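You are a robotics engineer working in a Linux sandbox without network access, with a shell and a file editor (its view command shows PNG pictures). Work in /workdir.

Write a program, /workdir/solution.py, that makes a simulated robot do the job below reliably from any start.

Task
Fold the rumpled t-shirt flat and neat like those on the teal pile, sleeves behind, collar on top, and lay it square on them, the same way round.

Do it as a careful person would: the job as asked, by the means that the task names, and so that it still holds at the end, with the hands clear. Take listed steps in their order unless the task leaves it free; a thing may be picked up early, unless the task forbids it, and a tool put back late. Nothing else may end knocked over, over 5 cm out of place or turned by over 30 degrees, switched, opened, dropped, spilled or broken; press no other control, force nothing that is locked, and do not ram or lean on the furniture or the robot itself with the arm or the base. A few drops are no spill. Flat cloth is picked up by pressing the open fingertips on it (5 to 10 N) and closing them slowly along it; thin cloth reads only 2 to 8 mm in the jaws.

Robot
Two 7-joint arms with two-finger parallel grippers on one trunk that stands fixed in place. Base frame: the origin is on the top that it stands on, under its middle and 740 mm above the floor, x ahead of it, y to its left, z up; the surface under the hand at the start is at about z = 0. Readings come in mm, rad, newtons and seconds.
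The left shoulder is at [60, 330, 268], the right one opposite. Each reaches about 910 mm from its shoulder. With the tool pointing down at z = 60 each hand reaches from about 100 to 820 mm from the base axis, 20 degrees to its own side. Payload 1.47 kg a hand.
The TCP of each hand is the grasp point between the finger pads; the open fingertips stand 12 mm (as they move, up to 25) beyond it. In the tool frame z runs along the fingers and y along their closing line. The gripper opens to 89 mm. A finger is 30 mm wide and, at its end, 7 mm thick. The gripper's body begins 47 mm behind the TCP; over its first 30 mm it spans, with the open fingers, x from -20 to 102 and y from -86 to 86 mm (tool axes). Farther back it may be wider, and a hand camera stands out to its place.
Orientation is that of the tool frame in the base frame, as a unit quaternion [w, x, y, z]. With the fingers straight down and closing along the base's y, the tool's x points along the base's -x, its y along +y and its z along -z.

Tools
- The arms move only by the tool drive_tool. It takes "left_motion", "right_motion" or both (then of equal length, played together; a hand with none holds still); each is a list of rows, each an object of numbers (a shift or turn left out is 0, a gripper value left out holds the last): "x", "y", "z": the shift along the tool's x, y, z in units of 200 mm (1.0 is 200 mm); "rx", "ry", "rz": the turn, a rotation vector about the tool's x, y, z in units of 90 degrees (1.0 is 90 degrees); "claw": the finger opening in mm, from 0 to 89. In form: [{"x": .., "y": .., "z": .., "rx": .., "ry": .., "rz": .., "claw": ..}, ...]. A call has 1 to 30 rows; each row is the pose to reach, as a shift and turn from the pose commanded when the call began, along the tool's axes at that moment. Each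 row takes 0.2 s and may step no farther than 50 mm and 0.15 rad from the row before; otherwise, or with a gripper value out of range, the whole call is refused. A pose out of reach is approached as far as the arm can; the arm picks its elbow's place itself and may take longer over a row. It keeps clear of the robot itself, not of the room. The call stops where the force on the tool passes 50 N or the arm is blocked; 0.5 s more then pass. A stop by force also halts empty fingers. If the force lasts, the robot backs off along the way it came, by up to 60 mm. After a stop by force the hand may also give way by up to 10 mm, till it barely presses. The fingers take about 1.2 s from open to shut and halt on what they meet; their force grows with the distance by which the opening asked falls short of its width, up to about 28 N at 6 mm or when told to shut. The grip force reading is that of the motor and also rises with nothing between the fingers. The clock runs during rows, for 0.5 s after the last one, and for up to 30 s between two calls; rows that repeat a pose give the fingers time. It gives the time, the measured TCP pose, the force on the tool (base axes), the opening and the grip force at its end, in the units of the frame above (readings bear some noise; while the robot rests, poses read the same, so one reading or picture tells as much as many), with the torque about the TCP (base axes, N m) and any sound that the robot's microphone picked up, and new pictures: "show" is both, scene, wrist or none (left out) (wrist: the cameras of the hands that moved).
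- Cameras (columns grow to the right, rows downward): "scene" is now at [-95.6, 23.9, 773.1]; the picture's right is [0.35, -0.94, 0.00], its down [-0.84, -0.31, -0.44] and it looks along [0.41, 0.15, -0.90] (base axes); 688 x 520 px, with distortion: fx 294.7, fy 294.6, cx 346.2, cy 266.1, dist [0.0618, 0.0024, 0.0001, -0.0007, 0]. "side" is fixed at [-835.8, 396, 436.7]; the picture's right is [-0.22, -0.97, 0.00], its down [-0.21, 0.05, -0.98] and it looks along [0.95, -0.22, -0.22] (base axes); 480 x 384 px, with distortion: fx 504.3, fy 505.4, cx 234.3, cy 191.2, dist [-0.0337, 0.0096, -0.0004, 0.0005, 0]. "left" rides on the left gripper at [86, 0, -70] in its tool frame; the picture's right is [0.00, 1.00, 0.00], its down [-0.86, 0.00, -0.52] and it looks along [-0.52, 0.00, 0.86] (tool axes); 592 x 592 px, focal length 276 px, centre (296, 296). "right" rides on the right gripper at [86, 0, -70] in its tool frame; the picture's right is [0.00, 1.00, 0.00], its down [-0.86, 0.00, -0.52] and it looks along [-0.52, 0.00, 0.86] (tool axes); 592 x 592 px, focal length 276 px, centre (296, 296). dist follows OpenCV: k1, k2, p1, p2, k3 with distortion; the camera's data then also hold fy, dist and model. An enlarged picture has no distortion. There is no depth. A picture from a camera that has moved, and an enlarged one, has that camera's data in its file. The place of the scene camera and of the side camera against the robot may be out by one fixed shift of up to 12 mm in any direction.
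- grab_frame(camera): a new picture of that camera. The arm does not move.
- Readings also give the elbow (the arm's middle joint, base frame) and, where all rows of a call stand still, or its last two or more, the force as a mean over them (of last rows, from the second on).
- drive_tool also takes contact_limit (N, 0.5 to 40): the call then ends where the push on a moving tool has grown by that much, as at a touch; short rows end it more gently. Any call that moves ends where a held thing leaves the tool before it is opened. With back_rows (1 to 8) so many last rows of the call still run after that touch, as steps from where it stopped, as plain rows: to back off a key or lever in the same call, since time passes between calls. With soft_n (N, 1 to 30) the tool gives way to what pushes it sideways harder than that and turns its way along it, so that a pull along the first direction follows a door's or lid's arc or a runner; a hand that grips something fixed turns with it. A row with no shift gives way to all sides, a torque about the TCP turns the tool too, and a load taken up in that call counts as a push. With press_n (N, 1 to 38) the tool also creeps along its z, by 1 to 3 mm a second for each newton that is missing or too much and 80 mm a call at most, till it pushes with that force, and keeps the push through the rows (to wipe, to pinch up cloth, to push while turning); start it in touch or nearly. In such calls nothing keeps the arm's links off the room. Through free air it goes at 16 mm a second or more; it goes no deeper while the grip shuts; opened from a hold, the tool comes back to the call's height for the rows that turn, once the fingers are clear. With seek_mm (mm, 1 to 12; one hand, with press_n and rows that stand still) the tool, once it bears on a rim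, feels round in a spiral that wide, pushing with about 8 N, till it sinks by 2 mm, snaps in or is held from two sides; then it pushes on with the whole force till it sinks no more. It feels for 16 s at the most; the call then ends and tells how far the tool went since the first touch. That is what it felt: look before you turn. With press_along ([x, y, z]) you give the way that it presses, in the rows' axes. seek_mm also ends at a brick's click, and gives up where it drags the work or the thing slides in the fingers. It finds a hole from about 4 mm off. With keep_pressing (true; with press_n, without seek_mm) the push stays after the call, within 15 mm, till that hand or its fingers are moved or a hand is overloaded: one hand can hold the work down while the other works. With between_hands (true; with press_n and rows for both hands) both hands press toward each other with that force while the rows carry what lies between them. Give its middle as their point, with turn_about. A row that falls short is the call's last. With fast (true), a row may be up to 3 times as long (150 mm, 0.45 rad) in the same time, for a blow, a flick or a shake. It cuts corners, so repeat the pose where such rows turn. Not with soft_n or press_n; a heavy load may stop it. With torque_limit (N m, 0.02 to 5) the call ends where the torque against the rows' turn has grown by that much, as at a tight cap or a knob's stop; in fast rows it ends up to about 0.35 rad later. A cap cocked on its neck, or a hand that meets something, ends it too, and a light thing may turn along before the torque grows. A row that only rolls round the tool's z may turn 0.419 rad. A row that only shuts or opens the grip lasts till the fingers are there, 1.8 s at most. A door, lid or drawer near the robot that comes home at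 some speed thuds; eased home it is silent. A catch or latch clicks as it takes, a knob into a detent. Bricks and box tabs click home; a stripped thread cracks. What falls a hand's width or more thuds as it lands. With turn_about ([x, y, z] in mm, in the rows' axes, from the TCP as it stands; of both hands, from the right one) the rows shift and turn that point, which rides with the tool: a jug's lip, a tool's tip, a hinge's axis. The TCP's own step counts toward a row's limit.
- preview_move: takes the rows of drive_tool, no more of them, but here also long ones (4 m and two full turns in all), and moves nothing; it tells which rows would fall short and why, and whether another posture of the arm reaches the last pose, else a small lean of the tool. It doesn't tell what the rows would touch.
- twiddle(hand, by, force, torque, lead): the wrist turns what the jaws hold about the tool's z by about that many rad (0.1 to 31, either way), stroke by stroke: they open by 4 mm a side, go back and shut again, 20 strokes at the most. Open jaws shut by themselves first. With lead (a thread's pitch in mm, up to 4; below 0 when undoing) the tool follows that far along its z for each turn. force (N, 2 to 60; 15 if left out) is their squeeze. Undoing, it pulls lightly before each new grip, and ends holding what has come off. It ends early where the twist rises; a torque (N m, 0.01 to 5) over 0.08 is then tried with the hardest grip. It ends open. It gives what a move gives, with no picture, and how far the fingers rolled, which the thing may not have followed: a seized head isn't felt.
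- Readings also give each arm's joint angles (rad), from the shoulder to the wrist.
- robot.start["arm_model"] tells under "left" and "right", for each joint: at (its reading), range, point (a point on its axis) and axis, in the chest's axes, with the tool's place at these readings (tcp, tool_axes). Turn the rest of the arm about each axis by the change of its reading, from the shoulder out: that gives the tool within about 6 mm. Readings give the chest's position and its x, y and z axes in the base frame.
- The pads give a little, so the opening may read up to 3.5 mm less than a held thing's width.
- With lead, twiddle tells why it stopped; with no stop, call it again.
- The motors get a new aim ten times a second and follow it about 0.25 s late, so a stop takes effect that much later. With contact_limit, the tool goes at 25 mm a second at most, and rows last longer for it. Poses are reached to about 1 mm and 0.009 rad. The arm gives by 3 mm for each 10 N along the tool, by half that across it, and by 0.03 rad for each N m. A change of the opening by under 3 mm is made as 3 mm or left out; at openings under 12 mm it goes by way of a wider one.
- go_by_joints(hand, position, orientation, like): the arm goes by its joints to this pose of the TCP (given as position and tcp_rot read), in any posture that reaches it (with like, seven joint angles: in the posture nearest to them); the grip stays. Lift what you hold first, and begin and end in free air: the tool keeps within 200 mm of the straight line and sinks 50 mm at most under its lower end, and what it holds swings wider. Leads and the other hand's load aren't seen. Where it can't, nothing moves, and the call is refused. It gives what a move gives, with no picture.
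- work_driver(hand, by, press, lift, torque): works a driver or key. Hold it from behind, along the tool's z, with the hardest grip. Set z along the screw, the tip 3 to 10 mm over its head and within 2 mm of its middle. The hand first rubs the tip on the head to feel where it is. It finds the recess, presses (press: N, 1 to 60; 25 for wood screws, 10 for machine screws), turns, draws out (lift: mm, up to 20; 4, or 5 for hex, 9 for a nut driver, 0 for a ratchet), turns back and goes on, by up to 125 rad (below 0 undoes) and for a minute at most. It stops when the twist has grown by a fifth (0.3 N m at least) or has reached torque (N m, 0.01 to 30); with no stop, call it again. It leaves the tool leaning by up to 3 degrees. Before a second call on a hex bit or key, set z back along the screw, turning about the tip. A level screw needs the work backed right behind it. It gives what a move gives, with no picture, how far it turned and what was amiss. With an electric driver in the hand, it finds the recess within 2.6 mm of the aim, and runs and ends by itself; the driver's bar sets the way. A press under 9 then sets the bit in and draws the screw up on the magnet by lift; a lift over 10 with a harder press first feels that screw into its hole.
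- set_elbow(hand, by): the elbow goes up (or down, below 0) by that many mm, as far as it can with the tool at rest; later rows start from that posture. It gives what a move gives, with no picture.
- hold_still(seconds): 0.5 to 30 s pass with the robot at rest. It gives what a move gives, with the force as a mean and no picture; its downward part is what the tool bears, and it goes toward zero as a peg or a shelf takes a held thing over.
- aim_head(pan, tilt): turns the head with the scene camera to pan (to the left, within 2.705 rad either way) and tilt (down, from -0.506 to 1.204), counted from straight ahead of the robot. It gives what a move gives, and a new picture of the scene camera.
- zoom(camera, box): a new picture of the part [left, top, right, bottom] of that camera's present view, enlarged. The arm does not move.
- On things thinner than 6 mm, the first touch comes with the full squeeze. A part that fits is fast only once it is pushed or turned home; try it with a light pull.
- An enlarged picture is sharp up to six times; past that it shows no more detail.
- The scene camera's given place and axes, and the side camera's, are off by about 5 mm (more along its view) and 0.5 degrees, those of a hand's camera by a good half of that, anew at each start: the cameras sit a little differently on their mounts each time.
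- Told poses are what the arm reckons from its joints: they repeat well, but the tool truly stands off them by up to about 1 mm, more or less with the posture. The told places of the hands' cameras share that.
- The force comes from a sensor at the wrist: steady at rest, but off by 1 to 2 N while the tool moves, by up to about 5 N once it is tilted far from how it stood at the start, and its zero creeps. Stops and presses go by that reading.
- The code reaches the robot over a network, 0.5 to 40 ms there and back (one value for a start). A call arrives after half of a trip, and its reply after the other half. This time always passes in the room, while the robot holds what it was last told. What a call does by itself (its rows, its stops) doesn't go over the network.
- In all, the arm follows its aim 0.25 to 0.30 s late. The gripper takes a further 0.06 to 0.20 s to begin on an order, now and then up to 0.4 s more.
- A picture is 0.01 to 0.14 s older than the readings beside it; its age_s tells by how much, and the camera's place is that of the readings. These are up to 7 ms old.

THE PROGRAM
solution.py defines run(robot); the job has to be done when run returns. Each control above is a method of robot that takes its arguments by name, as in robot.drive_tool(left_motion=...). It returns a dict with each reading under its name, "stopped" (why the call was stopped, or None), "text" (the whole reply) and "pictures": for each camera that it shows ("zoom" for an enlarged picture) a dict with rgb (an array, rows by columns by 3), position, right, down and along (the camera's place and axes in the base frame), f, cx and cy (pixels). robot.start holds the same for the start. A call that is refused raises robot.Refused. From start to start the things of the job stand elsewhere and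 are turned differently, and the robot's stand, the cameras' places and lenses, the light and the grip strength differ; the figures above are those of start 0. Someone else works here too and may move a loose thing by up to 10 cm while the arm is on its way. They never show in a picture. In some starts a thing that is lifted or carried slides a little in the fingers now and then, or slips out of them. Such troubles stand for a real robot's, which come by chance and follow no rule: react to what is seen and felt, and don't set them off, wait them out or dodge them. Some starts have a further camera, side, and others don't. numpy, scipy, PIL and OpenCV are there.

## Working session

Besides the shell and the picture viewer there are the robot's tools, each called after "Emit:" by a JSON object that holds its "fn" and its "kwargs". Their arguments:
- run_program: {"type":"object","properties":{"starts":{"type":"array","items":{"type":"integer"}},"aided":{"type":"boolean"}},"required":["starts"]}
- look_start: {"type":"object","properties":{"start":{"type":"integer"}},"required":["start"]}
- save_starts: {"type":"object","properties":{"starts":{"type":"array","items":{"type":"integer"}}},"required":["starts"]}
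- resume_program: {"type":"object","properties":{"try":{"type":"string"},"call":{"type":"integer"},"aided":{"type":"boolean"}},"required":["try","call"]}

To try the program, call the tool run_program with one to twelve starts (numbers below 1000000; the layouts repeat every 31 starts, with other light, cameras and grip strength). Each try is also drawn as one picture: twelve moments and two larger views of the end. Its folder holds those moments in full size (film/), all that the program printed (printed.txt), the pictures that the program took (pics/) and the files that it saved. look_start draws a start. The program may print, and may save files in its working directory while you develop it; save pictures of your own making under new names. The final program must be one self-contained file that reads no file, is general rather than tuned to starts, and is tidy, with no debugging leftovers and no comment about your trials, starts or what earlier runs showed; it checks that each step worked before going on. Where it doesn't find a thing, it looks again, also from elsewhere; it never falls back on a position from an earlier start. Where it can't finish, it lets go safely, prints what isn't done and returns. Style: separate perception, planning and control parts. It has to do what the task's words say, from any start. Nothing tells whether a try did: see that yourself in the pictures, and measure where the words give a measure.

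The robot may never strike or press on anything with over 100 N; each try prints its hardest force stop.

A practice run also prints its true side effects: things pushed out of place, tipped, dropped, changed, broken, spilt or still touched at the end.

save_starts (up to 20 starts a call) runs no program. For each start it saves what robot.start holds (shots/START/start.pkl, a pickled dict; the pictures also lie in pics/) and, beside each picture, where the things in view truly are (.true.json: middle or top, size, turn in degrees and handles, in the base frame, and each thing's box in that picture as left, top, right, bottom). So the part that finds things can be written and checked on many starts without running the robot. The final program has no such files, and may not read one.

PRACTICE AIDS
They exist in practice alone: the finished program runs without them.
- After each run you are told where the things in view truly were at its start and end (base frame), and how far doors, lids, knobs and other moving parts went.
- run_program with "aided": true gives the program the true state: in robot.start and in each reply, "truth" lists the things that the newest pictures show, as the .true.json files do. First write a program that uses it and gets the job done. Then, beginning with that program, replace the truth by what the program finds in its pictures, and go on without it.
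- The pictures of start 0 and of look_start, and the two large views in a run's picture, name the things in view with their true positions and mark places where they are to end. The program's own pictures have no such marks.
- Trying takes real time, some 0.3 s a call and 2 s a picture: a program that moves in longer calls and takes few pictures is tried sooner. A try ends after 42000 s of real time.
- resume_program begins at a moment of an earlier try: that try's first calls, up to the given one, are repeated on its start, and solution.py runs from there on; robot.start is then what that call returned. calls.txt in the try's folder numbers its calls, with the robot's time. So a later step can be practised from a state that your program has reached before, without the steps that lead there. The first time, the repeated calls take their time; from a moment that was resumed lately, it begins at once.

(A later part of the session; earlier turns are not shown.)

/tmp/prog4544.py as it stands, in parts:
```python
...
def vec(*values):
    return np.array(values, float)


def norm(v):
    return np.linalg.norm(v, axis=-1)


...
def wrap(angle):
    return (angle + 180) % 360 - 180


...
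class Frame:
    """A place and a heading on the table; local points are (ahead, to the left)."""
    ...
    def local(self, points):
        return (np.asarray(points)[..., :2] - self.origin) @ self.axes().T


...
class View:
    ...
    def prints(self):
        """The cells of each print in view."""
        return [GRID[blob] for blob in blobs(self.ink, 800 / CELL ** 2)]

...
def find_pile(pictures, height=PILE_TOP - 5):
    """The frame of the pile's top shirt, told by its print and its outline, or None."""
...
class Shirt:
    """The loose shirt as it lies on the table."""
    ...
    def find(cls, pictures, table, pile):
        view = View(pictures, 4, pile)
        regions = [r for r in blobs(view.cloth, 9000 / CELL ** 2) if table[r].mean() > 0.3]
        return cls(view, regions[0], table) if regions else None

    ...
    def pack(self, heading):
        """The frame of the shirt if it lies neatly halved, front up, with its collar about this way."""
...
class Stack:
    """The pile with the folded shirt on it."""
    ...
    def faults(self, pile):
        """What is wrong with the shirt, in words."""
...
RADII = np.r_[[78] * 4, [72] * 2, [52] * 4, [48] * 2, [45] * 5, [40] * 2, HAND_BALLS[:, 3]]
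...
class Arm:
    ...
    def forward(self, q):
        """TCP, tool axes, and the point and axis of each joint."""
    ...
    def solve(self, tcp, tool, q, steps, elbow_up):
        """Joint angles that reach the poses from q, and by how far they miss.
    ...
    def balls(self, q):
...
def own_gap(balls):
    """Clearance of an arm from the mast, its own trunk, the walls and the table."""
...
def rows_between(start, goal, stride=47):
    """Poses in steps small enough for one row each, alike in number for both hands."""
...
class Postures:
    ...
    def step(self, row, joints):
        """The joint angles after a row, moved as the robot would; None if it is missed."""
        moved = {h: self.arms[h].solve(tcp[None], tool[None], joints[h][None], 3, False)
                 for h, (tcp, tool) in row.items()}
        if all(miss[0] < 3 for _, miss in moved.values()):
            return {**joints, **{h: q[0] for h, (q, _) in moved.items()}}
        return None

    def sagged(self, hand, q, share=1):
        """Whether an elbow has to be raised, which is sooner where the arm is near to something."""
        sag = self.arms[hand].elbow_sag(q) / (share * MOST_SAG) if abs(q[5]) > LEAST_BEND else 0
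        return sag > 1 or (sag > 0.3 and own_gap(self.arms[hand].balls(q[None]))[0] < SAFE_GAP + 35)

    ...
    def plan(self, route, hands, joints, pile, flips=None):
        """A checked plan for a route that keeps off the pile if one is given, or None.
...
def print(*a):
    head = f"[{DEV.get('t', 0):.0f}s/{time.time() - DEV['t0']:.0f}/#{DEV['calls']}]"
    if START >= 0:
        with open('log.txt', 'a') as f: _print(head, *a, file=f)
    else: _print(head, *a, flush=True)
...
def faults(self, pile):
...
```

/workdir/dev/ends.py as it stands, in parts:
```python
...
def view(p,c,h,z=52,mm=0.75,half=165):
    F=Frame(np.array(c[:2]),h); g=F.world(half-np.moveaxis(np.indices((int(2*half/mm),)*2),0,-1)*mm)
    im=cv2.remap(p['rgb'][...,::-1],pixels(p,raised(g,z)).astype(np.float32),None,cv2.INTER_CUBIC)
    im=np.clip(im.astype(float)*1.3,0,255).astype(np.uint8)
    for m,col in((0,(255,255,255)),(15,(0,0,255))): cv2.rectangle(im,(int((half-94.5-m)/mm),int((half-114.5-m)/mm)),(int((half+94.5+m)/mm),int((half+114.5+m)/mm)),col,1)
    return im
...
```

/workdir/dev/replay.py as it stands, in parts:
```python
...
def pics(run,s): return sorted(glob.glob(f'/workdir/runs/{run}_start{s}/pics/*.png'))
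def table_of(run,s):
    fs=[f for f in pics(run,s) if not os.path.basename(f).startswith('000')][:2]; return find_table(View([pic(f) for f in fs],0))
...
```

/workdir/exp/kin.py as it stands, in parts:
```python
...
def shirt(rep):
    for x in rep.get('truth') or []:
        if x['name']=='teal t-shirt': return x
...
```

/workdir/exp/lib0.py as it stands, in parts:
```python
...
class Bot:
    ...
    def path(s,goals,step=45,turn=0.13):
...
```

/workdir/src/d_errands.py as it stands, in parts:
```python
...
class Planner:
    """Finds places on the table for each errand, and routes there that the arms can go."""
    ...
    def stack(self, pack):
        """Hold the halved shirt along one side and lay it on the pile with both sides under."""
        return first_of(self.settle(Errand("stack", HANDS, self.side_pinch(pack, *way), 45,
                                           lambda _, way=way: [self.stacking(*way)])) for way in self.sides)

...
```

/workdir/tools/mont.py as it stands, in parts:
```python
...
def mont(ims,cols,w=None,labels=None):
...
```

```bash
cd /workdir; cat dev/ends.py; python dev/ends.py 024 351:185,136,93 356:229,46,114 358:282,148,68 365:205,105,79 369:326,223,90 370:238,135,105 345:285,295,84 343:318,348,90 341:243,-53,-82 360:275,-250,-84 367:243,-106,-85 371:262,494,127
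```

```text
"""ends.py run  start:x,y,yaw ... : top-down of the last picture with the true pile's outline"""
import sys,json; sys.path.insert(0,'/workdir/dev'); from looks import *
def pic(f):
    p={k:(np.array(v) if isinstance(v,list) else v) for k,v in json.load(open(f[:-4]+'.json')).items()}; p['rgb']=cv2.imread(f)[...,::-1].copy(); return p
def view(p,c,h,z=52,mm=0.75,half=165):
    F=Frame(np.array(c[:2]),h); g=F.world(half-np.moveaxis(np.indices((int(2*half/mm),)*2),0,-1)*mm)
    im=cv2.remap(p['rgb'][...,::-1],pixels(p,raised(g,z)).astype(np.float32),None,cv2.INTER_CUBIC)
    im=np.clip(im.astype(float)*1.3,0,255).astype(np.uint8)
    for m,col in((0,(255,255,255)),(15,(0,0,255))): cv2.rectangle(im,(int((half-94.5-m)/mm),int((half-114.5-m)/mm)),(int((half+94.5+m)/mm),int((half+114.5+m)/mm)),col,1)
    return im
if __name__=='__main__':
    ims=[];lab=[]
    for a in sys.argv[2:]:
        s,r=a.split(':'); x,y,yaw=map(float,r.split(','))
        f=sorted(glob.glob(f'/workdir/runs/{sys.argv[1]}_start{s}/pics/*.png'))[-1]; p=pic(f); F=Frame(vec(x,y),yaw+90)
        ims.append(view(p,(x,y),yaw+90)); lab.append(s); S=Stack(p,F.origin)
        if S.cells is not None: print(s,f[-14:],'extent',F.local(S.cells).min(0).round(),F.local(S.cells).max(0).round(),'size',np.ptp(F.local(S.cells),axis=0).round(),'print',[F.local(c.mean(0)).round() for c in S.view.prints()])
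    cv2.imwrite('/workdir/view/a.png',mont(ims,4,440,lab))
351 /254_right.png extent [-109.  -90.] [117.  98.] size [225. 188.] print [array([-14.,   7.])]
356 s/898_left.png extent [-107.  -95.] [122.  92.] size [229. 187.] print [array([-7., -5.])]
358 /665_right.png extent [-131.  -95.] [107. 110.] size [238. 204.] print [array([-23.,  21.])]
365 s/235_left.png extent [-110. -102.] [120.  94.] size [230. 196.] print [array([-17.,   1.])]
369 s/246_left.png extent [-114. -101.] [112.  93.] size [226. 194.] print [array([-21.,   0.])]
370 s/621_left.png extent [-122.  -97.] [110.  84.] size [232. 181.] print [array([-20., -10.])]
345 s/314_left.png extent [-109. -103.] [116.  92.] size [225. 195.] print [array([-21.,  -9.])]
343 s/237_left.png extent [-102. -102.] [112. 104.] size [214. 206.] print [array([-17.,  17.])]
341 /452_right.png extent [-123.  -91.] [116. 109.] size [239. 200.] print [array([-26.,  12.])]
360 /236_right.png extent [-118. -102.] [114.  91.] size [232. 193.] print [array([-15.,  -4.])]
367 /554_right.png extent [-124. -104.] [107.  96.] size [230. 201.] print [array([-23.,   3.])]
371 s/295_left.png extent [-126. -109.] [109.  94.] size [235. 202.] print [array([-22.,  -8.])]
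```

View /workdir/view/a.png

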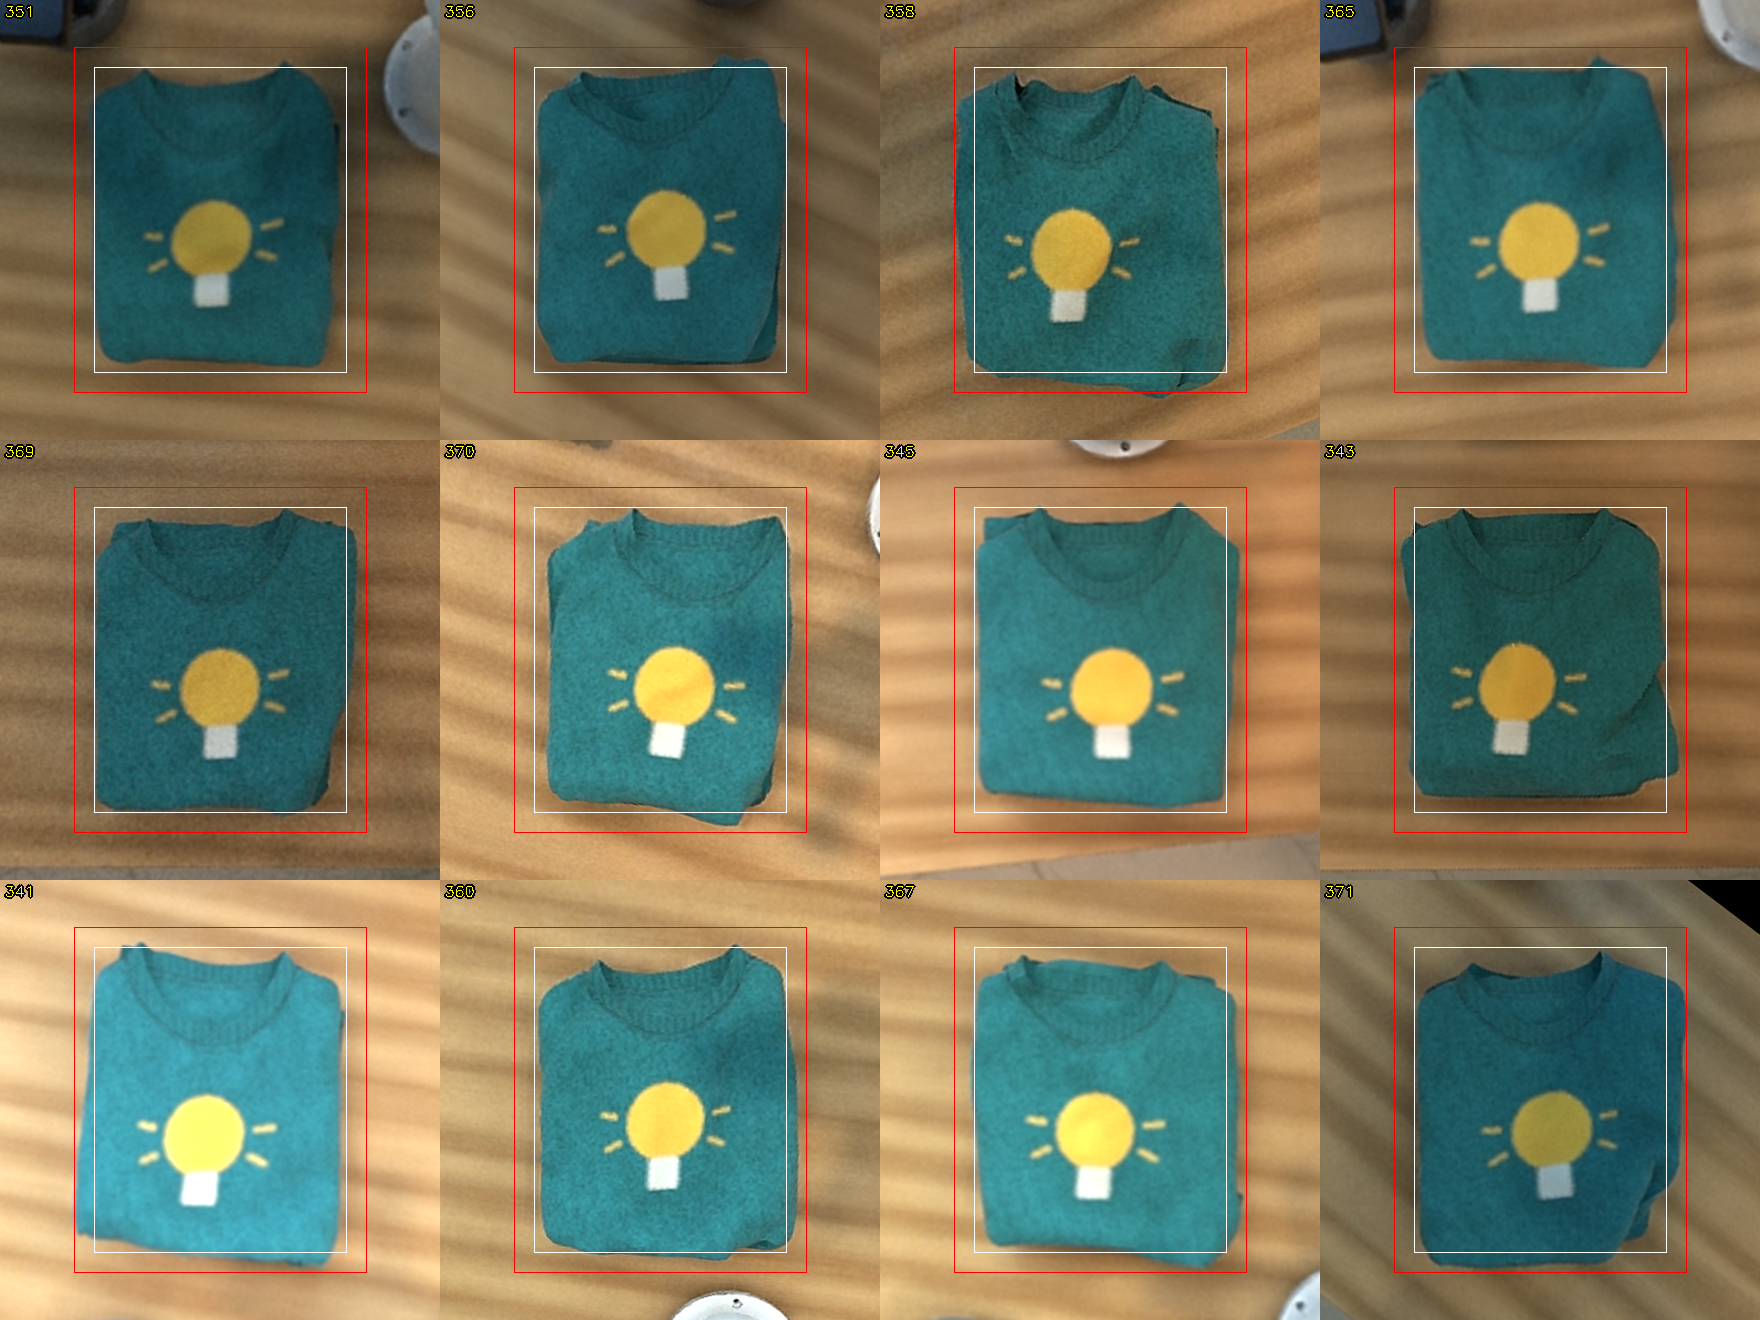

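```bash
cd /workdir; grep -n -i -B12 -A10 "blocked" runs/024_start358/calls.txt | cut -c1-330; head -c 1500 runs/024_start358/calls.txt; cat dev/replay.py
```

```text
1 1.6 s go_by_joints
2 3.7 s go_by_joints
3 7.5 s go_by_joints
4 7.5 s grab_frame
5 12.3 s go_by_joints
6 16.4 s go_by_joints
7 16.4 s grab_frame
8 19.2 s go_by_joints
9 21.7 s go_by_joints
10 21.8 s grab_frame
11 28.3 s go_by_joints
12 30.5 s go_by_joints
13 32.4 s go_by_joints
14 32.4 s grab_frame
15 36.5 s go_by_joints
16 40.6 s go_by_joints
17 40.6 s grab_frame
18 45.1 s go_by_joints
19 45.2 s grab_frame
20 47.1 s go_by_joints
21 47.1 s grab_frame
22 50.5 s go_by_joints
23 52.0 s go_by_joints
24 52.0 s grab_frame
25 54.0 s drive_tool
26 58.5 s drive_tool
27 62.0 s drive_tool
28 62.9 s set_elbow
29 63.6 s drive_tool
30 64.5 s set_elbow
31 65.7 s drive_tool
32 67.2 s hold_still
33 68.6 s drive_tool
34 69.5 s set_elbow
35 70.4 s drive_tool
36 71.7 s set_elbow
37 74.1 s drive_tool
38 75.0 s set_elbow
39 75.7 s drive_tool
40 76.9 s set_elbow
41 77.8 s drive_tool
42 78.7 s set_elbow
43 81.2 s drive_tool
44 82.6 s drive_tool
45 84.4 s drive_tool
46 90.0 s go_by_joints
47 91.5 s drive_tool
48 91.6 s grab_frame
49 97.0 s go_by_joints
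50 99.2 s go_by_joints
51 100.9 s go_by_joints
52 100.9 s grab_frame
53 101.0 s grab_frame
54 103.0 s drive_tool
55 111.9 s drive_tool
56 117.0 s drive_tool
57 119.9 s drive_tool
58 120.7 s drive_tool
59 122.3 s drive_tool
60 125.5 s drive_tool
61 126.3 s drive_tool
62 127.7 s drive_tool
63 130.3 s drive_tool
64 132.2 s go_by_joints
65 133.8 s go_by_joints
66 137.4 s go_by_joints
67 140.9 s go_by_joints
68 142.4 s drive_tool
69 142.5 s grab_frame
70 1import sys,json; sys.path.insert(0,'/workdir/dev'); from ends import *
sys.path.insert(0,'/workdir/sim'); from mock import EDGE,YMID
st=pickle.load(open('/workdir/shots/0/start.pkl','rb')); PS=Postures(st)
def pics(run,s): return sorted(glob.glob(f'/workdir/runs/{run}_start{s}/pics/*.png'))
def table_of(run,s):
    fs=[f for f in pics(run,s) if not os.path.basename(f).startswith('000')][:2]; return find_table(View([pic(f) for f in fs],0))
def stack_of(run,s,back=0):
    """pile and pack pictures are the two before the last left/right pair"""
    fs=pics(run,s); k=max(i for i in range(len(fs)-1) if 'left' in fs[i] and 'right' in fs[i+1] and int(os.path.basename(fs[i+1])[:3])==int(os.path.basename(fs[i])[:3])+1)
    table=table_of(run,s); pile=find_pile([pic(fs[k-1])]); shirt=Shirt.find([pic(fs[k-2])],table,pile)
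    packs=[p for p in (shirt.pack(h) for h in range(0,360,15)) if p]
    return table,pile,packs[len(packs)//2] if packs else None,shirt
```

View /workdir/runs/024_start358/film.png

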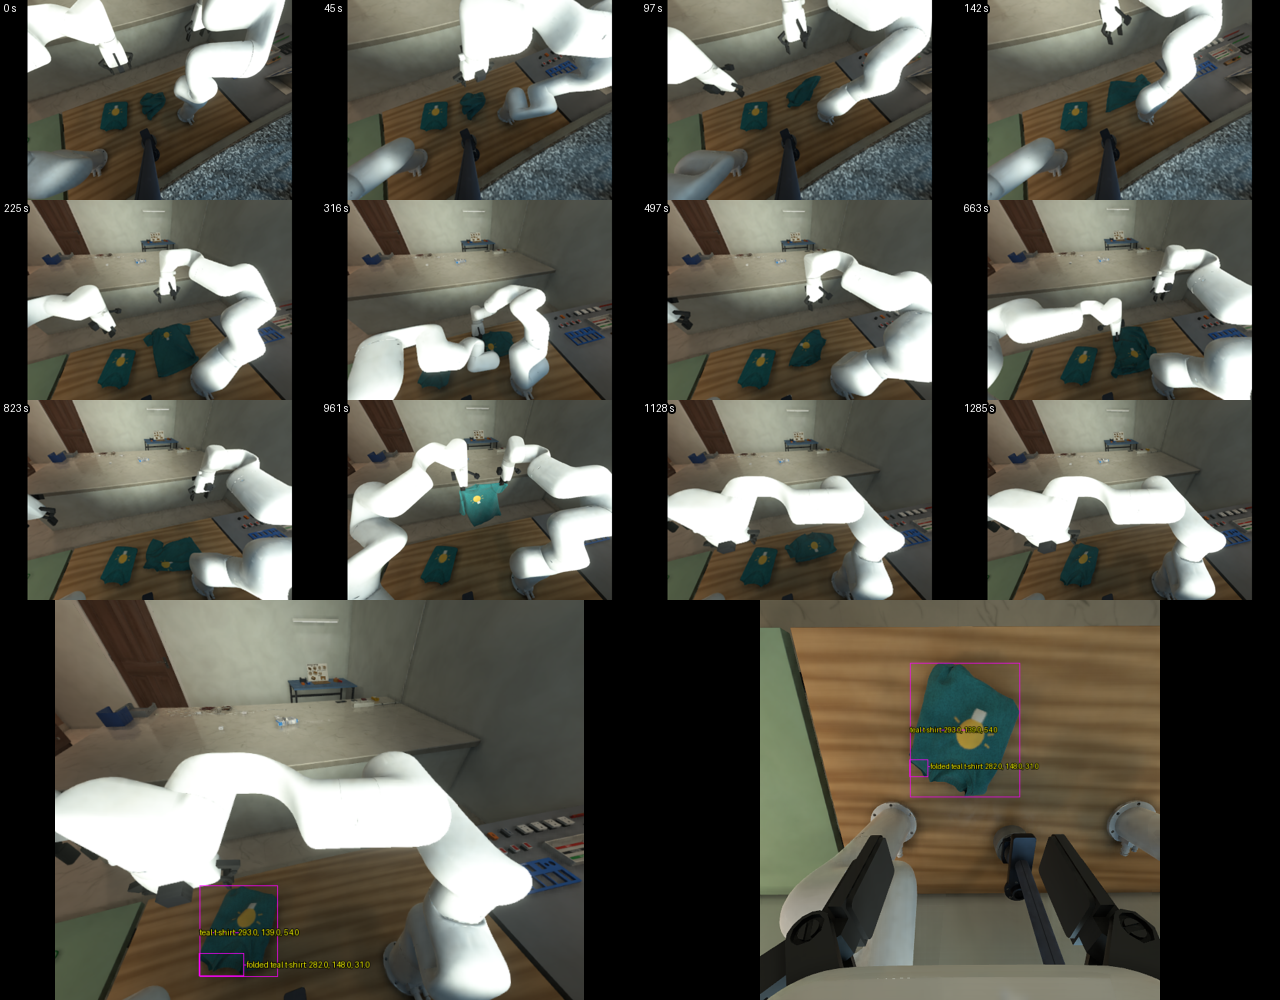

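```bash
cd /workdir; ls runs/024_start358; awk '$2>270 && $2<420' runs/024_start358/calls.txt | tr '\n' ';'; echo; ls runs/024_start358/pics | tr '\n' ' ' | cut -c1-900; cat dev/d312.py
```

```text
calls.txt
film
film.png
pics
printed.txt
solution.py
126 270.4 s drive_tool;127 271.3 s set_elbow;128 273.4 s go_by_joints;129 275.3 s go_by_joints;130 280.5 s go_by_joints;131 282.0 s drive_tool;132 282.1 s grab_frame;133 286.3 s go_by_joints;134 289.3 s go_by_joints;135 289.4 s grab_frame;136 298.9 s go_by_joints;137 300.8 s go_by_joints;138 302.7 s go_by_joints;139 305.2 s go_by_joints;140 308.5 s go_by_joints;141 308.5 s grab_frame;142 308.6 s grab_frame;143 311.9 s drive_tool;144 316.4 s drive_tool;145 318.5 s drive_tool;146 327.4 s drive_tool;147 334.1 s drive_tool;148 335.9 s drive_tool;149 341.6 s drive_tool;150 343.3 s drive_tool;151 346.3 s go_by_joints;152 347.5 s go_by_joints;153 349.0 s go_by_joints;154 350.9 s go_by_joints;155 355.1 s go_by_joints;156 356.7 s drive_tool;157 356.7 s grab_frame;158 363.1 s go_by_joints;159 363.1 s grab_frame;160 365.4 s go_by_joints;161 366.7 s go_by_joints;162 368.1 s go_by_joints;163 369.5 s go_by_joints;164 370.8 s go_by_joints;165 372.2 s go_by_joints;166 373.6 s drive_tool;167 373.6 s grab_frame;168 376.4 s go_by_joints;169 377.9 s go_by_joints;170 379.3 s go_by_joints;171 380.9 s go_by_joints;172 383.2 s go_by_joints;173 383.2 s grab_frame;174 386.1 s drive_tool;175 389.8 s drive_tool;176 396.6 s drive_tool;177 400.0 s drive_tool;178 401.5 s hold_still;179 406.8 s drive_tool;180 408.2 s drive_tool;181 410.1 s drive_tool;182 415.7 s go_by_joints;183 417.3 s drive_tool;184 417.3 s grab_frame;
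000_left.json 000_left.png 000_right.json 000_right.png 000_scene.json 000_scene.png 000_side.json 000_side.png 005_left.json 005_left.png 009_right.json 009_right.png 013_right.json 013_right.png 018_left.json 018_left.png 022_right.json 022_right.png 025_right.json 025_right.png 027_right.json 027_right.png 031_right.json 031_right.png 061_right.json 061_right.png 066_left.json 066_left.png 067_right.json 067_right.png 089_right.json 089_right.png 094_left.json 094_left.png 095_right.json 095_right.png 102_scene.json 102_scene.png 115_right.json 115_right.png 120_left.json 120_left.png 121_right.json 121_right.png 161_right.json 161_right.png 164_right.json 164_right.png 171_left.json 171_left.png 172_right.json 172_right.png 190_right.json 190_right.png 192_right.json 192_right.png 200_left.json 200_left.png 207_right.json 207_right.png 219_right.json 219_right.png 222_right.json 222_

MODEL={'arm_model': {'left': {'at': [0.98314, -0.4941, -0.70773, 2.2897, -0.33022, 1.25751, -2.69898], 'range': [[-3.05433, 3.05433], [-2.02458, 2.05949], [-3.05433, 3.05433], [-0.05236, 3.15905], [-3.05433, 3.05433], [-1.65806, 3.10669], [-3.05433, 3.05433]], 'point': [[60.0, 330.0, 0.0], [60.0, 330.0, 0.0], [-17.0, 445.6, 258.0], [30.8, 435.3, 276.9], [356.4, 308.8, 241.0], [356.4, 308.8, 241.0], [425.1, 276.2, 143.9]], 'axis': [[0.0, 0.0, -1.0], [0.8322, 0.5545, 0.0], [0.2629, -0.3946, -0.8804], [0.3149, 0.8976, -0.3083], [-0.8595, 0.4075, 0.3086], [0.4285, 0.9036, 0.0001], [0.0003, -0.0002, 1.0]], 'slides': [False, False, False, False, False, False, False], 'tcp': [425.0, 276.2, -5.9], 'tool_axes': [[-1.0, 0.0001, 0.0003], [0.0001, 1.0, 0.0002], [-0.0003, 0.0002, -1.0]]}, 'right': {'at': [0.65607, -0.1953, 0.02304, 2.09649, 0.00436, 1.24128, -2.46388], 'range': [[-3.05433, 3.05433],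 [-2.02458, 2.05949], [-3.05433, 3.05433], [-0.05236, 3.15905], [-3.05433, 3.05433], [-1.65806, 3.10669], [-3.05433, 3.05433]], 'point': [[60.0, -330.0, 0.0], [60.0, -330.0, 0.0], [15.0, -364.7, 287.5], [55.0, -332.3, 297.7], [326.9, -113.3, 259.8], [326.9, -113.3, 259.8], [386.1, -65.8, 162.8]], 'axis': [[0.0, 0.0, 1.0], [-0.61, 0.7924, 0.0], [-0.1537, -0.1183, 0.981], [-0.6277, 0.7784, -0.0045], [0.7372, 0.5926, -0.3245], [-0.6266, 0.7793, -0.0003], [-0.0006, -0.0008, -1.0]], 'slides': [False, False, False, False, False, False, False], 'tcp': [386.0, -65.9, 13.0], 'tool_axes': [[-1.0, 0.0005, 0.0006], [0.0005, 1.0, -0.0008], [-0.0006, -0.0008, -1.0]]}}}
MODEL['chest position']=[-0.0, -0.2, 267.9]
LEGS=[[{'left': ([234.4, 147.68, 367.29], [[0.90996, -0.40057, 0.10733], [-0.4147, -0.87895, 0.23551], [0.0, -0.25882, -0.96593]]), 'right': ([367.04, 76.6, 359.29], [[-0.95056, 0.29324, -0.10222], [0.11714, 0.64344, 0.75648], [0.28761, 0.70711, -0.64597]])}, {'left': ([266.19, 198.59, 380.74], [[0.62524, -0.76903, -0.1329], [-0.75223, -0.63921, 0.15989], [-0.20791, 0.0, -0.97815]]), 'right': ([343.64, 74.46, 367.71], [[-0.85483, 0.38452, 0.34844], [0.47739, 0.3196, 0.81851], [0.20337, 0.86603, -0.45677]])}, {'left': ([309.67, 243.91, 391.08], [[0.24135, -0.84042, -0.48522], [-0.97044, -0.20901, -0.12067], [0.0, 0.5, -0.86603]]), 'right': ([315.8, 95.82, 386.72], [[-0.37874, 0.6862, 0.62103], [0.91375, 0.17066, 0.3687], [0.14702, 0.70711, -0.69165]])}, {'left': ([348.61, 268.29, 403.75], [[-0.09827, -0.84772, -0.52126], [-0.97873, 0.1771, -0.1035], [0.18006, 0.5, -0.8471]]), 'right': ([293.91, 126.07, 403.75], [[0.09827, 0.84772, 0.52126], [0.97873, -0.1771, 0.1035], [0.18006, 0.5, -0.8471]])}, {'left': ([381.65, 281.33, 417.77], [[-0.47353, -0.76563, -0.4354], [-0.7883, 0.58891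, -0.17824], [0.39288, 0.25882, -0.88242]]), 'right': ([274.52, 161.45, 417.77], [[0.47353, 0.76563, 0.4354], [0.7883, -0.58891, 0.17824], [0.39288, 0.25882, -0.88242]])}, {'left': ([403.9, 286.86, 430.92], [[-0.86362, -0.4335, -0.25736], [-0.31592, 0.86318, -0.39384], [0.39288, -0.25882, -0.88242]]), 'right': ([265.92, 204.34, 430.92], [[0.86362, 0.4335, 0.25736], [0.31592, -0.86318, 0.39384], [0.39288, -0.25882, -0.88242]])}, {'left': ([416.93, 270.99, 446.45], [[-0.97803, -0.01571, -0.20789], [-0.01536, 0.99988, -0.00327], [0.20791, 0.0, -0.97815]]), 'right': ([261.83, 252.41, 438.15], [[0.91795, 0.01111, 0.39654], [-0.27322, -0.70702, 0.65228], [0.28761, -0.70711, -0.64597]])}], [{'left': ([416.93, 270.99, 446.45], [[-0.97803, -0.01571, -0.20789], [-0.01536, 0.99988, -0.00327], [0.20791, 0.0, -0.97815]]), 'right': ([261.83, 252.41, 438.15], [[0.91795, 0.01111, 0.39654], [-0.27322, -0.70702, 0.65228], [0.28761, -0.70711, -0.64597]])}], [{'left': ([421.68, 285.16, 394.06], [[-0.91178, -0.01517, -0.4104], [-0.11961, 0.96581, 0.23003], [0.39288, 0.25882, -0.88242]]), 'right': ([261.52, 272.4, 388.15], [[0.91795, 0.01111, 0.39654], [-0.27322, -0.70702, 0.65228], [0.28761, -0.70711, -0.64597]])}], [{'left': ([420.43, 364.64, 306.78], [[-0.91024, -0.0136, -0.41386], [-0.21769, 0.86592, 0.45033], [0.35224, 0.5, -0.79115]]), 'right': ([260.18, 357.39, 303.15], [[0.91795, 0.01111, 0.39654], [-0.27322, -0.70702, 0.65228], [0.28761, -0.70711, -0.64597]])}, {'left': ([419.09, 449.63, 221.78], [[-0.91024, -0.0136, -0.41386], [-0.21769, 0.86592, 0.45033], [0.35224, 0.5, -0.79115]]), 'right': ([269.1, 437.04, 214.5], [[0.99988, 0.00785, -0.0136], [0.01571, -0.49994, 0.86592], [0.0, -0.86603, -0.5]])}], [{'left': ([420.42, 365.15, 156.06], [[-0.91178, -0.01517, -0.4104], [-0.11961, 0.96581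, 0.23003], [0.39288, 0.25882, -0.88242]]), 'right': ([270.52, 347.05, 146.5], [[0.99988, 0.00785, -0.0136], [0.01571, -0.49994, 0.86592], [0.0, -0.86603, -0.5]])}], [{'left': ([421.83, 275.16, 78.06], [[-0.91178, -0.01517, -0.4104], [-0.11961, 0.96581, 0.23003], [0.39288, 0.25882, -0.88242]]), 'right': ([261.6, 267.14, 75.78], [[0.91663, 0.0136, 0.39951], [-0.18899, -0.86592, 0.46311], [0.35224, -0.5, -0.79115]])}], [{'left': ([422.23, 249.66, 130.78], [[-0.91024, -0.0136, -0.41386], [-0.21769, 0.86592, 0.45033], [0.35224, 0.5, -0.79115]]), 'right': ([261.83, 252.65, 133.06], [[0.91509, 0.01517, 0.40297], [-0.09091, -0.96581, 0.2428], [0.39288, -0.25882, -0.88242]])}], [{'left': ([456.86, 275.29, 245.62], [[-0.97718, -0.01517, -0.21186], [-0.06917, 0.96581, 0.24987], [0.20083, 0.25882, -0.94482]]), 'right': ([226.5, 271.67, 245.62], [[0.97887, 0.01517, 0.20391], [-0.03844, -0.96581, 0.2564], [0.20083, -0.25882, -0.94482]])}]]
PILE=([317.46860986547085, 350.4424514200299],-179.10000000000002)
```

```bash
cd /workdir; cat > dev/refolds.py <<'E'
import sys; sys.path.insert(0,'/workdir/dev'); from replay import *
ims=[];lab=[]
for a in sys.argv[2:]:
    s,r=a.split(':'); x,y,yaw=map(float,r.split(',')); run=sys.argv[1]
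    calls=[l.split() for l in open(f'/workdir/runs/{run}_start{s}/calls.txt')]
    fs=[f for f in pics(run,s) if not os.path.basename(f).startswith('000')]; F=Frame(vec(x,y),yaw+90)
    for k,f in enumerate(fs):
        p=pic(f)
        if 'scene' in f or norm(p['position'][:2]-F.origin)>260 or p['position'][2]<420: continue
        S=Stack(p,F.origin)
        if len(S.regions)==1 and S.view.prints() and k>8 and norm(S.cells.mean(0)-F.origin)<40:
            prev=[g for g in fs[:k] if 'scene' not in g]
            if not ('left' in prev[-2] and 'right' in prev[-1] and int(os.path.basename(prev[-1])[:3])==int(os.path.basename(prev[-2])[:3])+1): continue
            pile=find_pile([pic(prev[-3])]); 
            print(s,f[-14:],'true',F.local(S.cells).min(0).round(),F.local(S.cells).max(0).round(),'own',pile.local(S.cells).min(0).round(),pile.local(S.cells).max(0).round(),'pile',F.local(pile.origin).round(1),round(wrap(pile.heading-F.heading),1),S.faults(pile))
            ims.append(view(p,(x,y),yaw+90)); lab.append(s+' '+f[-13:-4])
cv2.imwrite('/workdir/view/a.png',mont(ims,4,440,lab))
E
python dev/refolds.py 024 356:229,46,114 370:240,135,103 341:239,-53,-84 367:242,-106,-85 358:282,148,68
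```

```text
356 s/231_left.png true [-107. -108.] [135.  84.] own [-109. -103.] [134.  87.] pile [ 1.5 -3.7] 1.2 ['the shirt sticks out over the pile']
356 s/898_left.png true [-107.  -95.] [122.  92.] own [-109.  -92.] [120.  97.] pile [ 1.7 -3.8] 0.9 []
370 s/291_left.png true [-140.  -99.] [103.  90.] own [-140.  -96.] [104.  94.] pile [-0.6 -3.3] 1.1 ['the shirt sticks out over the pile']
370 s/621_left.png true [-119.  -97.] [111.  86.] own [-120.  -93.] [111.  88.] pile [ 0.3 -4.3] 1.7 []
341 /258_right.png true [-131.  -91.] [113. 109.] own [-133.  -93.] [112. 107.] pile [1.2 1.6] 0.0 ['the shirt sticks out over the pile']
341 /452_right.png true [-116.  -92.] [118. 106.] own [-121.  -93.] [116. 105.] pile [3.5 2.1] 0.9 []
367 /303_right.png true [-128.  -94.] [108.  88.] own [-130.  -92.] [106.  90.] pile [ 1.7 -1.5] 0.4 ['the shirt sticks out over the pile']
367 /554_right.png true [-123. -104.] [108.  96.] own [-126. -102.] [107.  97.] pile [ 1.5 -1.1] 1.0 []
358 /665_right.png true [-131.  -95.] [107. 110.] own [-129.  -96.] [111. 105.] pile [-2.6  3.6] 1.3 ['the shirt sticks out over the pile']
```

View /workdir/view/a.png

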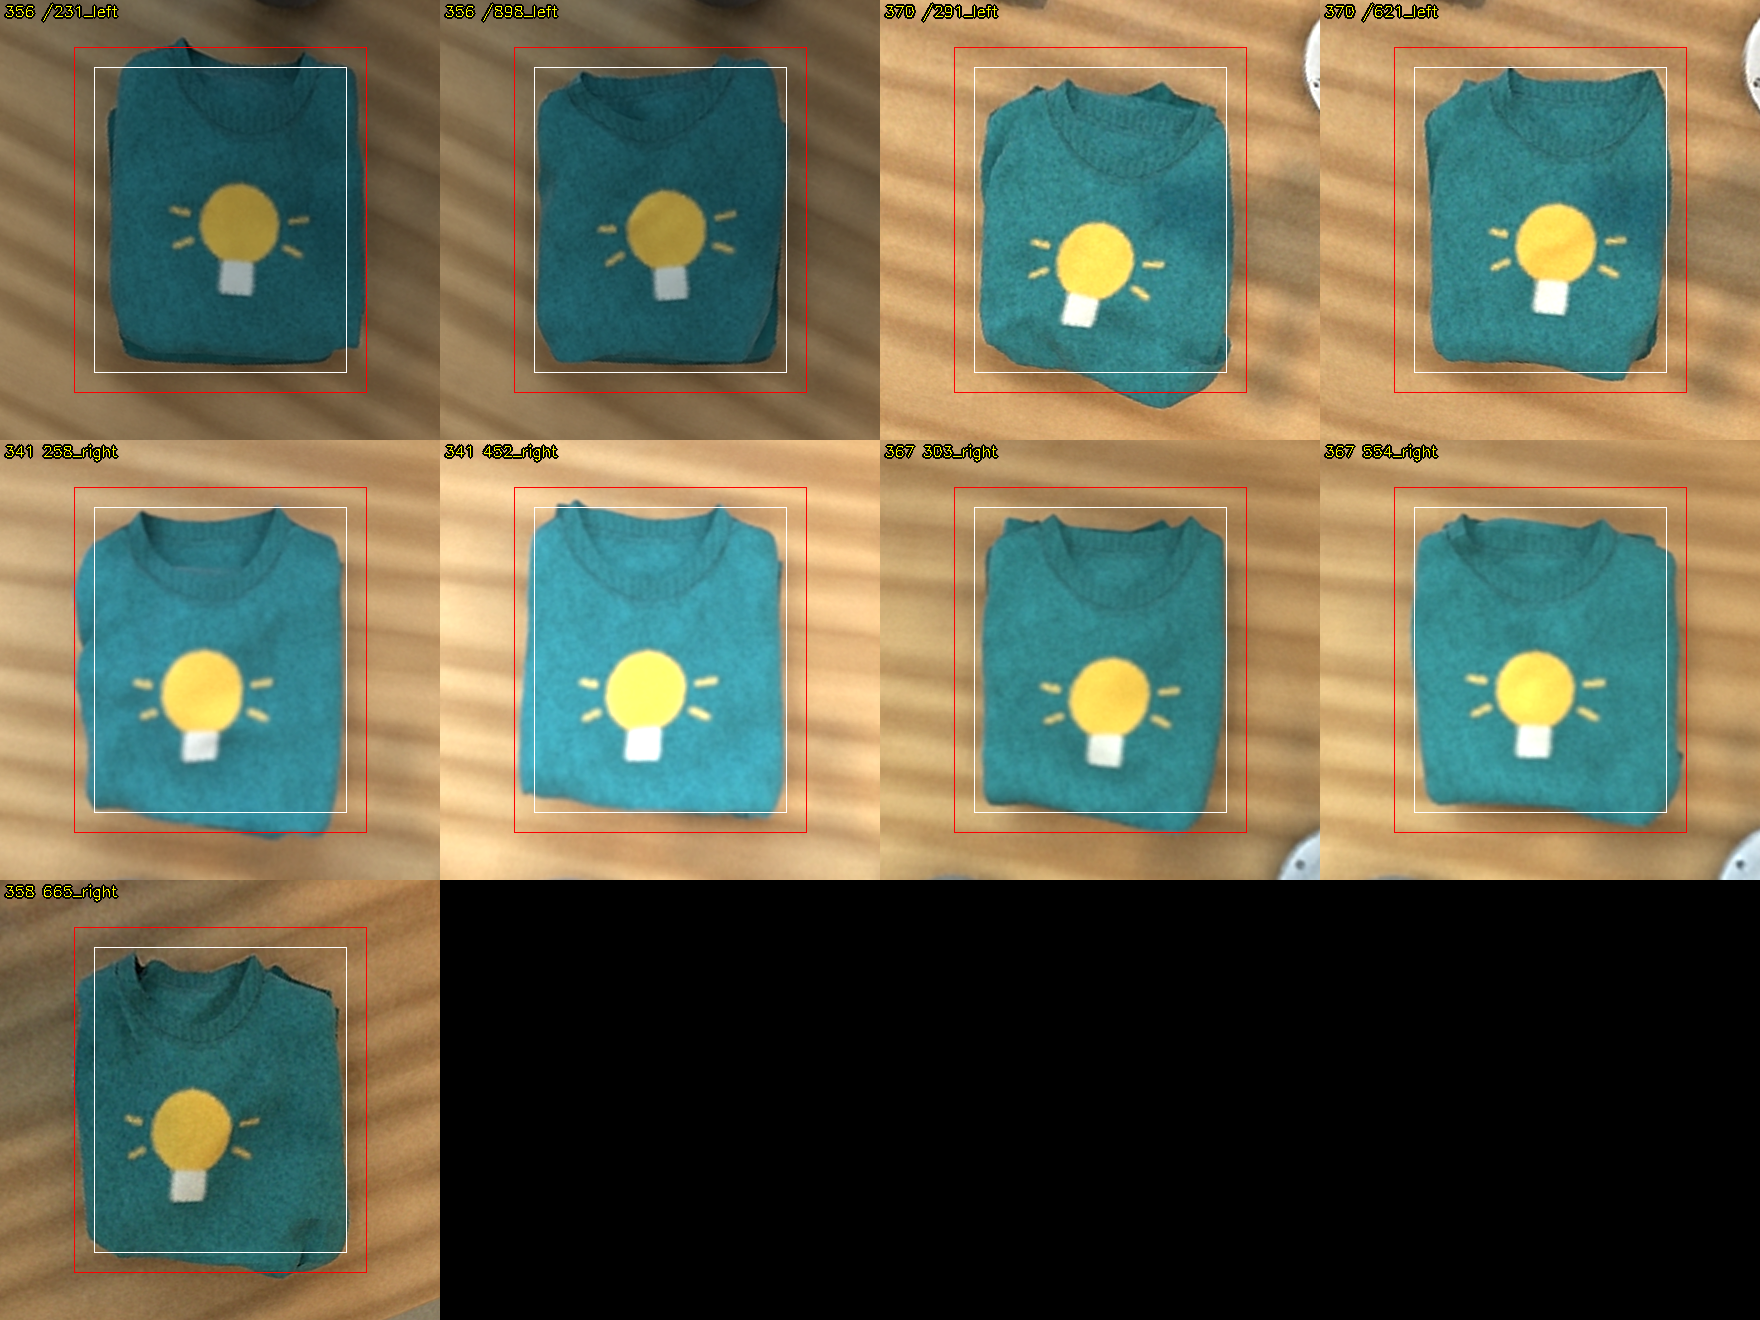

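```bash
cd /workdir; ls runs/024_start358/film; cat > dev/why13.py <<'E'
import sys; sys.path.insert(0,'/workdir/dev'); from replay import *
np.set_printoptions(precision=2,suppress=True,linewidth=220)
d='/workdir/runs/024_start358/pics/'
table=table_of('024',358); pile=find_pile([pic(d+'164_right.png')]); shirt=Shirt.find([pic(d+'161_right.png')],table,pile)
packs=[p for p in (shirt.pack(h) for h in range(0,360,15)) if p]; pack=packs[len(packs)//2]; print(pile,pack)
P=Planner(PS,table,pile); e=P.stack(pack); plan=e.plan; print(P.sides,e.pinch,plan.flips,[len(l) for l in plan.legs])
j=plan.first; now={h:[a[0] for a in PS.arms[h].forward(j[h][None])[:2]] for h in plan.flips}
for k,leg in enumerate(plan.legs):
  for goal in leg:
    rows=rows_between(now,goal)
    for row in rows:
        j=PS.step(row,j)
        for h,(tcp,tool) in row.items():
            if PS.sagged(h,j[h]): j={**j,h:PS.arms[h].solve(tcp[None],tool[None],j[h][None],8,True)[0][0]}; print('raise',h)
    b=PS.arms['right'].balls(j['right'][None]); pts=PS.arms['right'].forward(j['right'][None])[2][0]
    print(k,len(rows),'R',goal['right'][0].round(),j['right'],'elbow',pts[3].round(),'gap',own_gap(b).round(),'xmin',(b[0,:,0]-RADII).min().round(),'L',goal['left'][0].round(),j['left'])
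    now=goal
for n in('171_left','172_right'): p=pic(d+n+'.png'); print(n,p['position'],p['along'])
E
python dev/why13.py
```

```text
00_0s.png
01_45s.png
02_97s.png
03_142s.png
04_225s.png
05_316s.png
06_497s.png
07_663s.png
08_823s.png
09_961s.png
10_1128s.png
11_1285s.png
Frame(origin=array([283.22, 144.77]), heading=np.float64(159.0)) Frame(origin=array([ 336.07, -243.09]), heading=np.float64(-1.2018836198640912))
[('left', 1), ('left', -1), ('right', 1), ('right', -1)] Stop(centre=array([ 311.97, -152.57,    0.  ]), heading=np.float64(178.79811638013592), gap=np.int64(140), roll=(0, 0, 0), pitch=(-24, 0, 24)) {'left': 1, 'right': 0} [1, 1, 1, 3, 7, 1, 1, 2, 1, 1, 1, 1]
0 1 R [ 422. -149.  192.] [ 0.47  0.22  0.    1.85 -0.02  1.56 -2.59] elbow [ 164. -277.  542.] gap [61.] xmin -28.0 L [ 207. -150.  194.] [ 1.35  0.11  0.    2.03 -0.25  0.97  1.47]
1 3 R [ 392. -148.   92.] [ 0.49  0.28  0.01  2.08 -0.01  1.27 -2.56] elbow [ 176. -267.  535.] gap [91.] xmin -28.0 L [ 237. -157.   94.] [ 1.35  0.46 -0.02  1.81 -0.3   1.08  1.45]
2 3 R [ 392. -154.   38.] [ 0.38  0.31  0.02  2.23  0.19  1.   -2.86] elbow [ 189. -278.  531.] gap [88.] xmin -25.0 L [ 232. -151.   38.] [ 1.48  0.41 -0.16  2.15 -0.66  0.58  1.88]
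3 3 R [ 392. -154.  143.] [ 0.37  0.1   0.02  2.16  0.17  1.28 -2.81] elbow [ 136. -299.  554.] gap [92.] xmin -25.0 L [ 232. -145.  142.] [ 1.48  0.07 -0.2   2.34 -0.74  0.47  1.95]
3 3 R [ 392. -154.  248.] [ 0.37 -0.01  0.01  1.97  0.16  1.57 -2.77] elbow [ 106. -311.  562.] gap [92.] xmin -25.0 L [ 232. -139.  245.] [ 1.46 -0.22 -0.22  2.45 -0.79  0.39  1.99]
3 3 R [ 392. -154.  353.] [ 0.36 -0.02  0.01  1.68  0.16  1.86 -2.73] elbow [ 104. -313.  562.] gap [92.] xmin -24.0 L [ 232. -139.  350.] [ 1.55 -0.35 -0.23  2.27 -0.57  0.67  1.76]
4 6 R [ 381. -152.  363.] [ 0.42  0.2   0.03  1.42  0.09  2.17 -2.03] elbow [ 160. -284.  545.] gap [60.] xmin -26.0 L [237. -83. 366.] [ 1.68 -0.37 -0.31  2.1  -0.47  1.14  1.  ]
4 5 R [ 350. -150.  377.] [ 0.43  0.01 -0.    1.6   0.17  2.07 -1.6 ] elbow [ 109. -307.  561.] gap [105.] xmin -27.0 L [255. -32. 380.] [ 1.75 -0.4  -0.4   2.02 -0.47  1.39  0.39]
raise left
4 4 R [ 311. -137.  391.] [ 0.38 -0.22 -0.03  1.83  0.37  1.95 -1.15] elbow [  49. -336.  565.] gap [119.] xmin -51.0 L [284.  13. 393.] [ 1.26 -0.55 -0.16  2.17 -0.25  1.23 -0.39]
raise left
4 4 R [ 270. -101.  404.] [ 0.37 -0.34  0.08  1.91  0.45  1.89 -0.61] elbow [  13. -344.  562.] gap [87.] xmin -83.0 L [315.  39. 406.] [ 0.97 -0.55 -0.13  2.14  0.02  1.23 -1.19]
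raise left
raise left
raise right
raise right
4 5 R [230. -48. 420.] [ 0.83 -0.52  0.    2.01  0.26  1.6   0.22] elbow [  -8. -405.  548.] gap [58.] xmin -112.0 L [341.  54. 415.] [ 0.66 -0.53 -0.16  2.18  0.54  1.25 -2.22]
raise right
raise right
raise right
4 5 R [204.  12. 432.] [ 1.21 -0.58  0.    2.09 -0.07  1.31  1.12] elbow [  19. -440.  542.] gap [82.] xmin -88.0 L [350.  50. 430.] [ 0.75 -0.39 -0.23  1.97  0.46  1.41 -2.57]
4 5 R [197.  74. 443.] [ 1.05 -0.54  0.24  2.11 -0.15  1.06  1.75] elbow [  -4. -416.  546.] gap [61.] xmin -109.0 L [344.  37. 446.] [ 0.85 -0.07 -0.23  1.51  0.3   1.84 -2.85]
5 1 R [197.  74. 443.] [ 1.05 -0.54  0.24  2.11 -0.15  1.06  1.75] elbow [  -4. -416.  546.] gap [61.] xmin -109.0 L [344.  37. 446.] [ 0.85 -0.07 -0.23  1.51  0.3   1.84 -2.85]
6 2 R [204.  92. 393.] [ 1.04 -0.49  0.26  2.22 -0.17  0.91  1.79] elbow [   1. -404.  550.] gap [65.] xmin -105.0 L [351.  56. 396.] [ 0.83 -0.14 -0.24  1.72  0.27  1.71 -2.92]
7 3 R [230. 174. 307.] [ 0.84 -0.12  0.55  2.11 -0.64  0.81  2.25] elbow [  47. -304.  564.] gap [110.] xmin -60.0 L [384. 128. 310.] [ 0.79  0.03 -0.28  1.75  0.07  1.78 -3.  ]
7 3 R [261. 254. 222.] [ 0.87  0.31  0.56  1.88 -1.    0.81  2.5 ] elbow [ 123. -212.  534.] gap [131.] xmin -39.0 L [412. 201. 224.] [ 0.77  0.06 -0.31  1.98 -0.18  1.56 -2.94]
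8 4 R [230. 175. 156.] [ 0.83  0.25  0.6   2.07 -0.82  0.88  2.37] elbow [ 115. -226.  542.] gap [132.] xmin -38.0 L [376. 108. 150.] [ 1.    0.42 -0.16  1.82 -0.34  1.67 -2.4 ]
9 3 R [198.  91.  78.] [ 0.82  0.15  0.58  2.42 -0.98  0.67  2.62] elbow [  99. -246.  551.] gap [73.] xmin -38.0 L [344.  24.  72.] [ 1.07  0.7  -0.1   1.61 -0.24  1.65 -2.28]
10 2 R [191.  72. 133.] [ 0.8  -0.09  0.62  2.49 -0.68  0.69  2.38] elbow [  49. -297.  564.] gap [87.] xmin -57.0 L [337.   5. 127.] [ 1.1   0.65 -0.09  1.52 -0.23  1.8  -2.29]
11 3 R [165. 103. 246.] [ 0.9  -0.27  0.51  2.32 -0.17  0.86  1.9 ] elbow [  19. -341.  563.] gap [83.] xmin -87.0 L [378.  15. 243.] [ 1.03  0.29 -0.1   1.64 -0.28  1.68 -2.48]
171_left [ 277.  -179.   277.4] [-0.32  0.25 -0.91]
172_right [ 349.6 -125.1  276.8] [ 0.32 -0.26 -0.91]
```

Emit:
{"fn": "save_starts", "kwargs": {"starts": [358,370,345]}}

```text
shots/358: start.pkl, pics/000_scene.true.json, pics/000_right.true.json, pics/000_left.true.json, pics/000_side.true.json
shots/370: start.pkl, pics/000_scene.true.json, pics/000_right.true.json, pics/000_left.true.json, pics/000_side.true.json
shots/345: start.pkl, pics/000_scene.true.json, pics/000_right.true.json, pics/000_left.true.json, pics/000_side.true.json
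```

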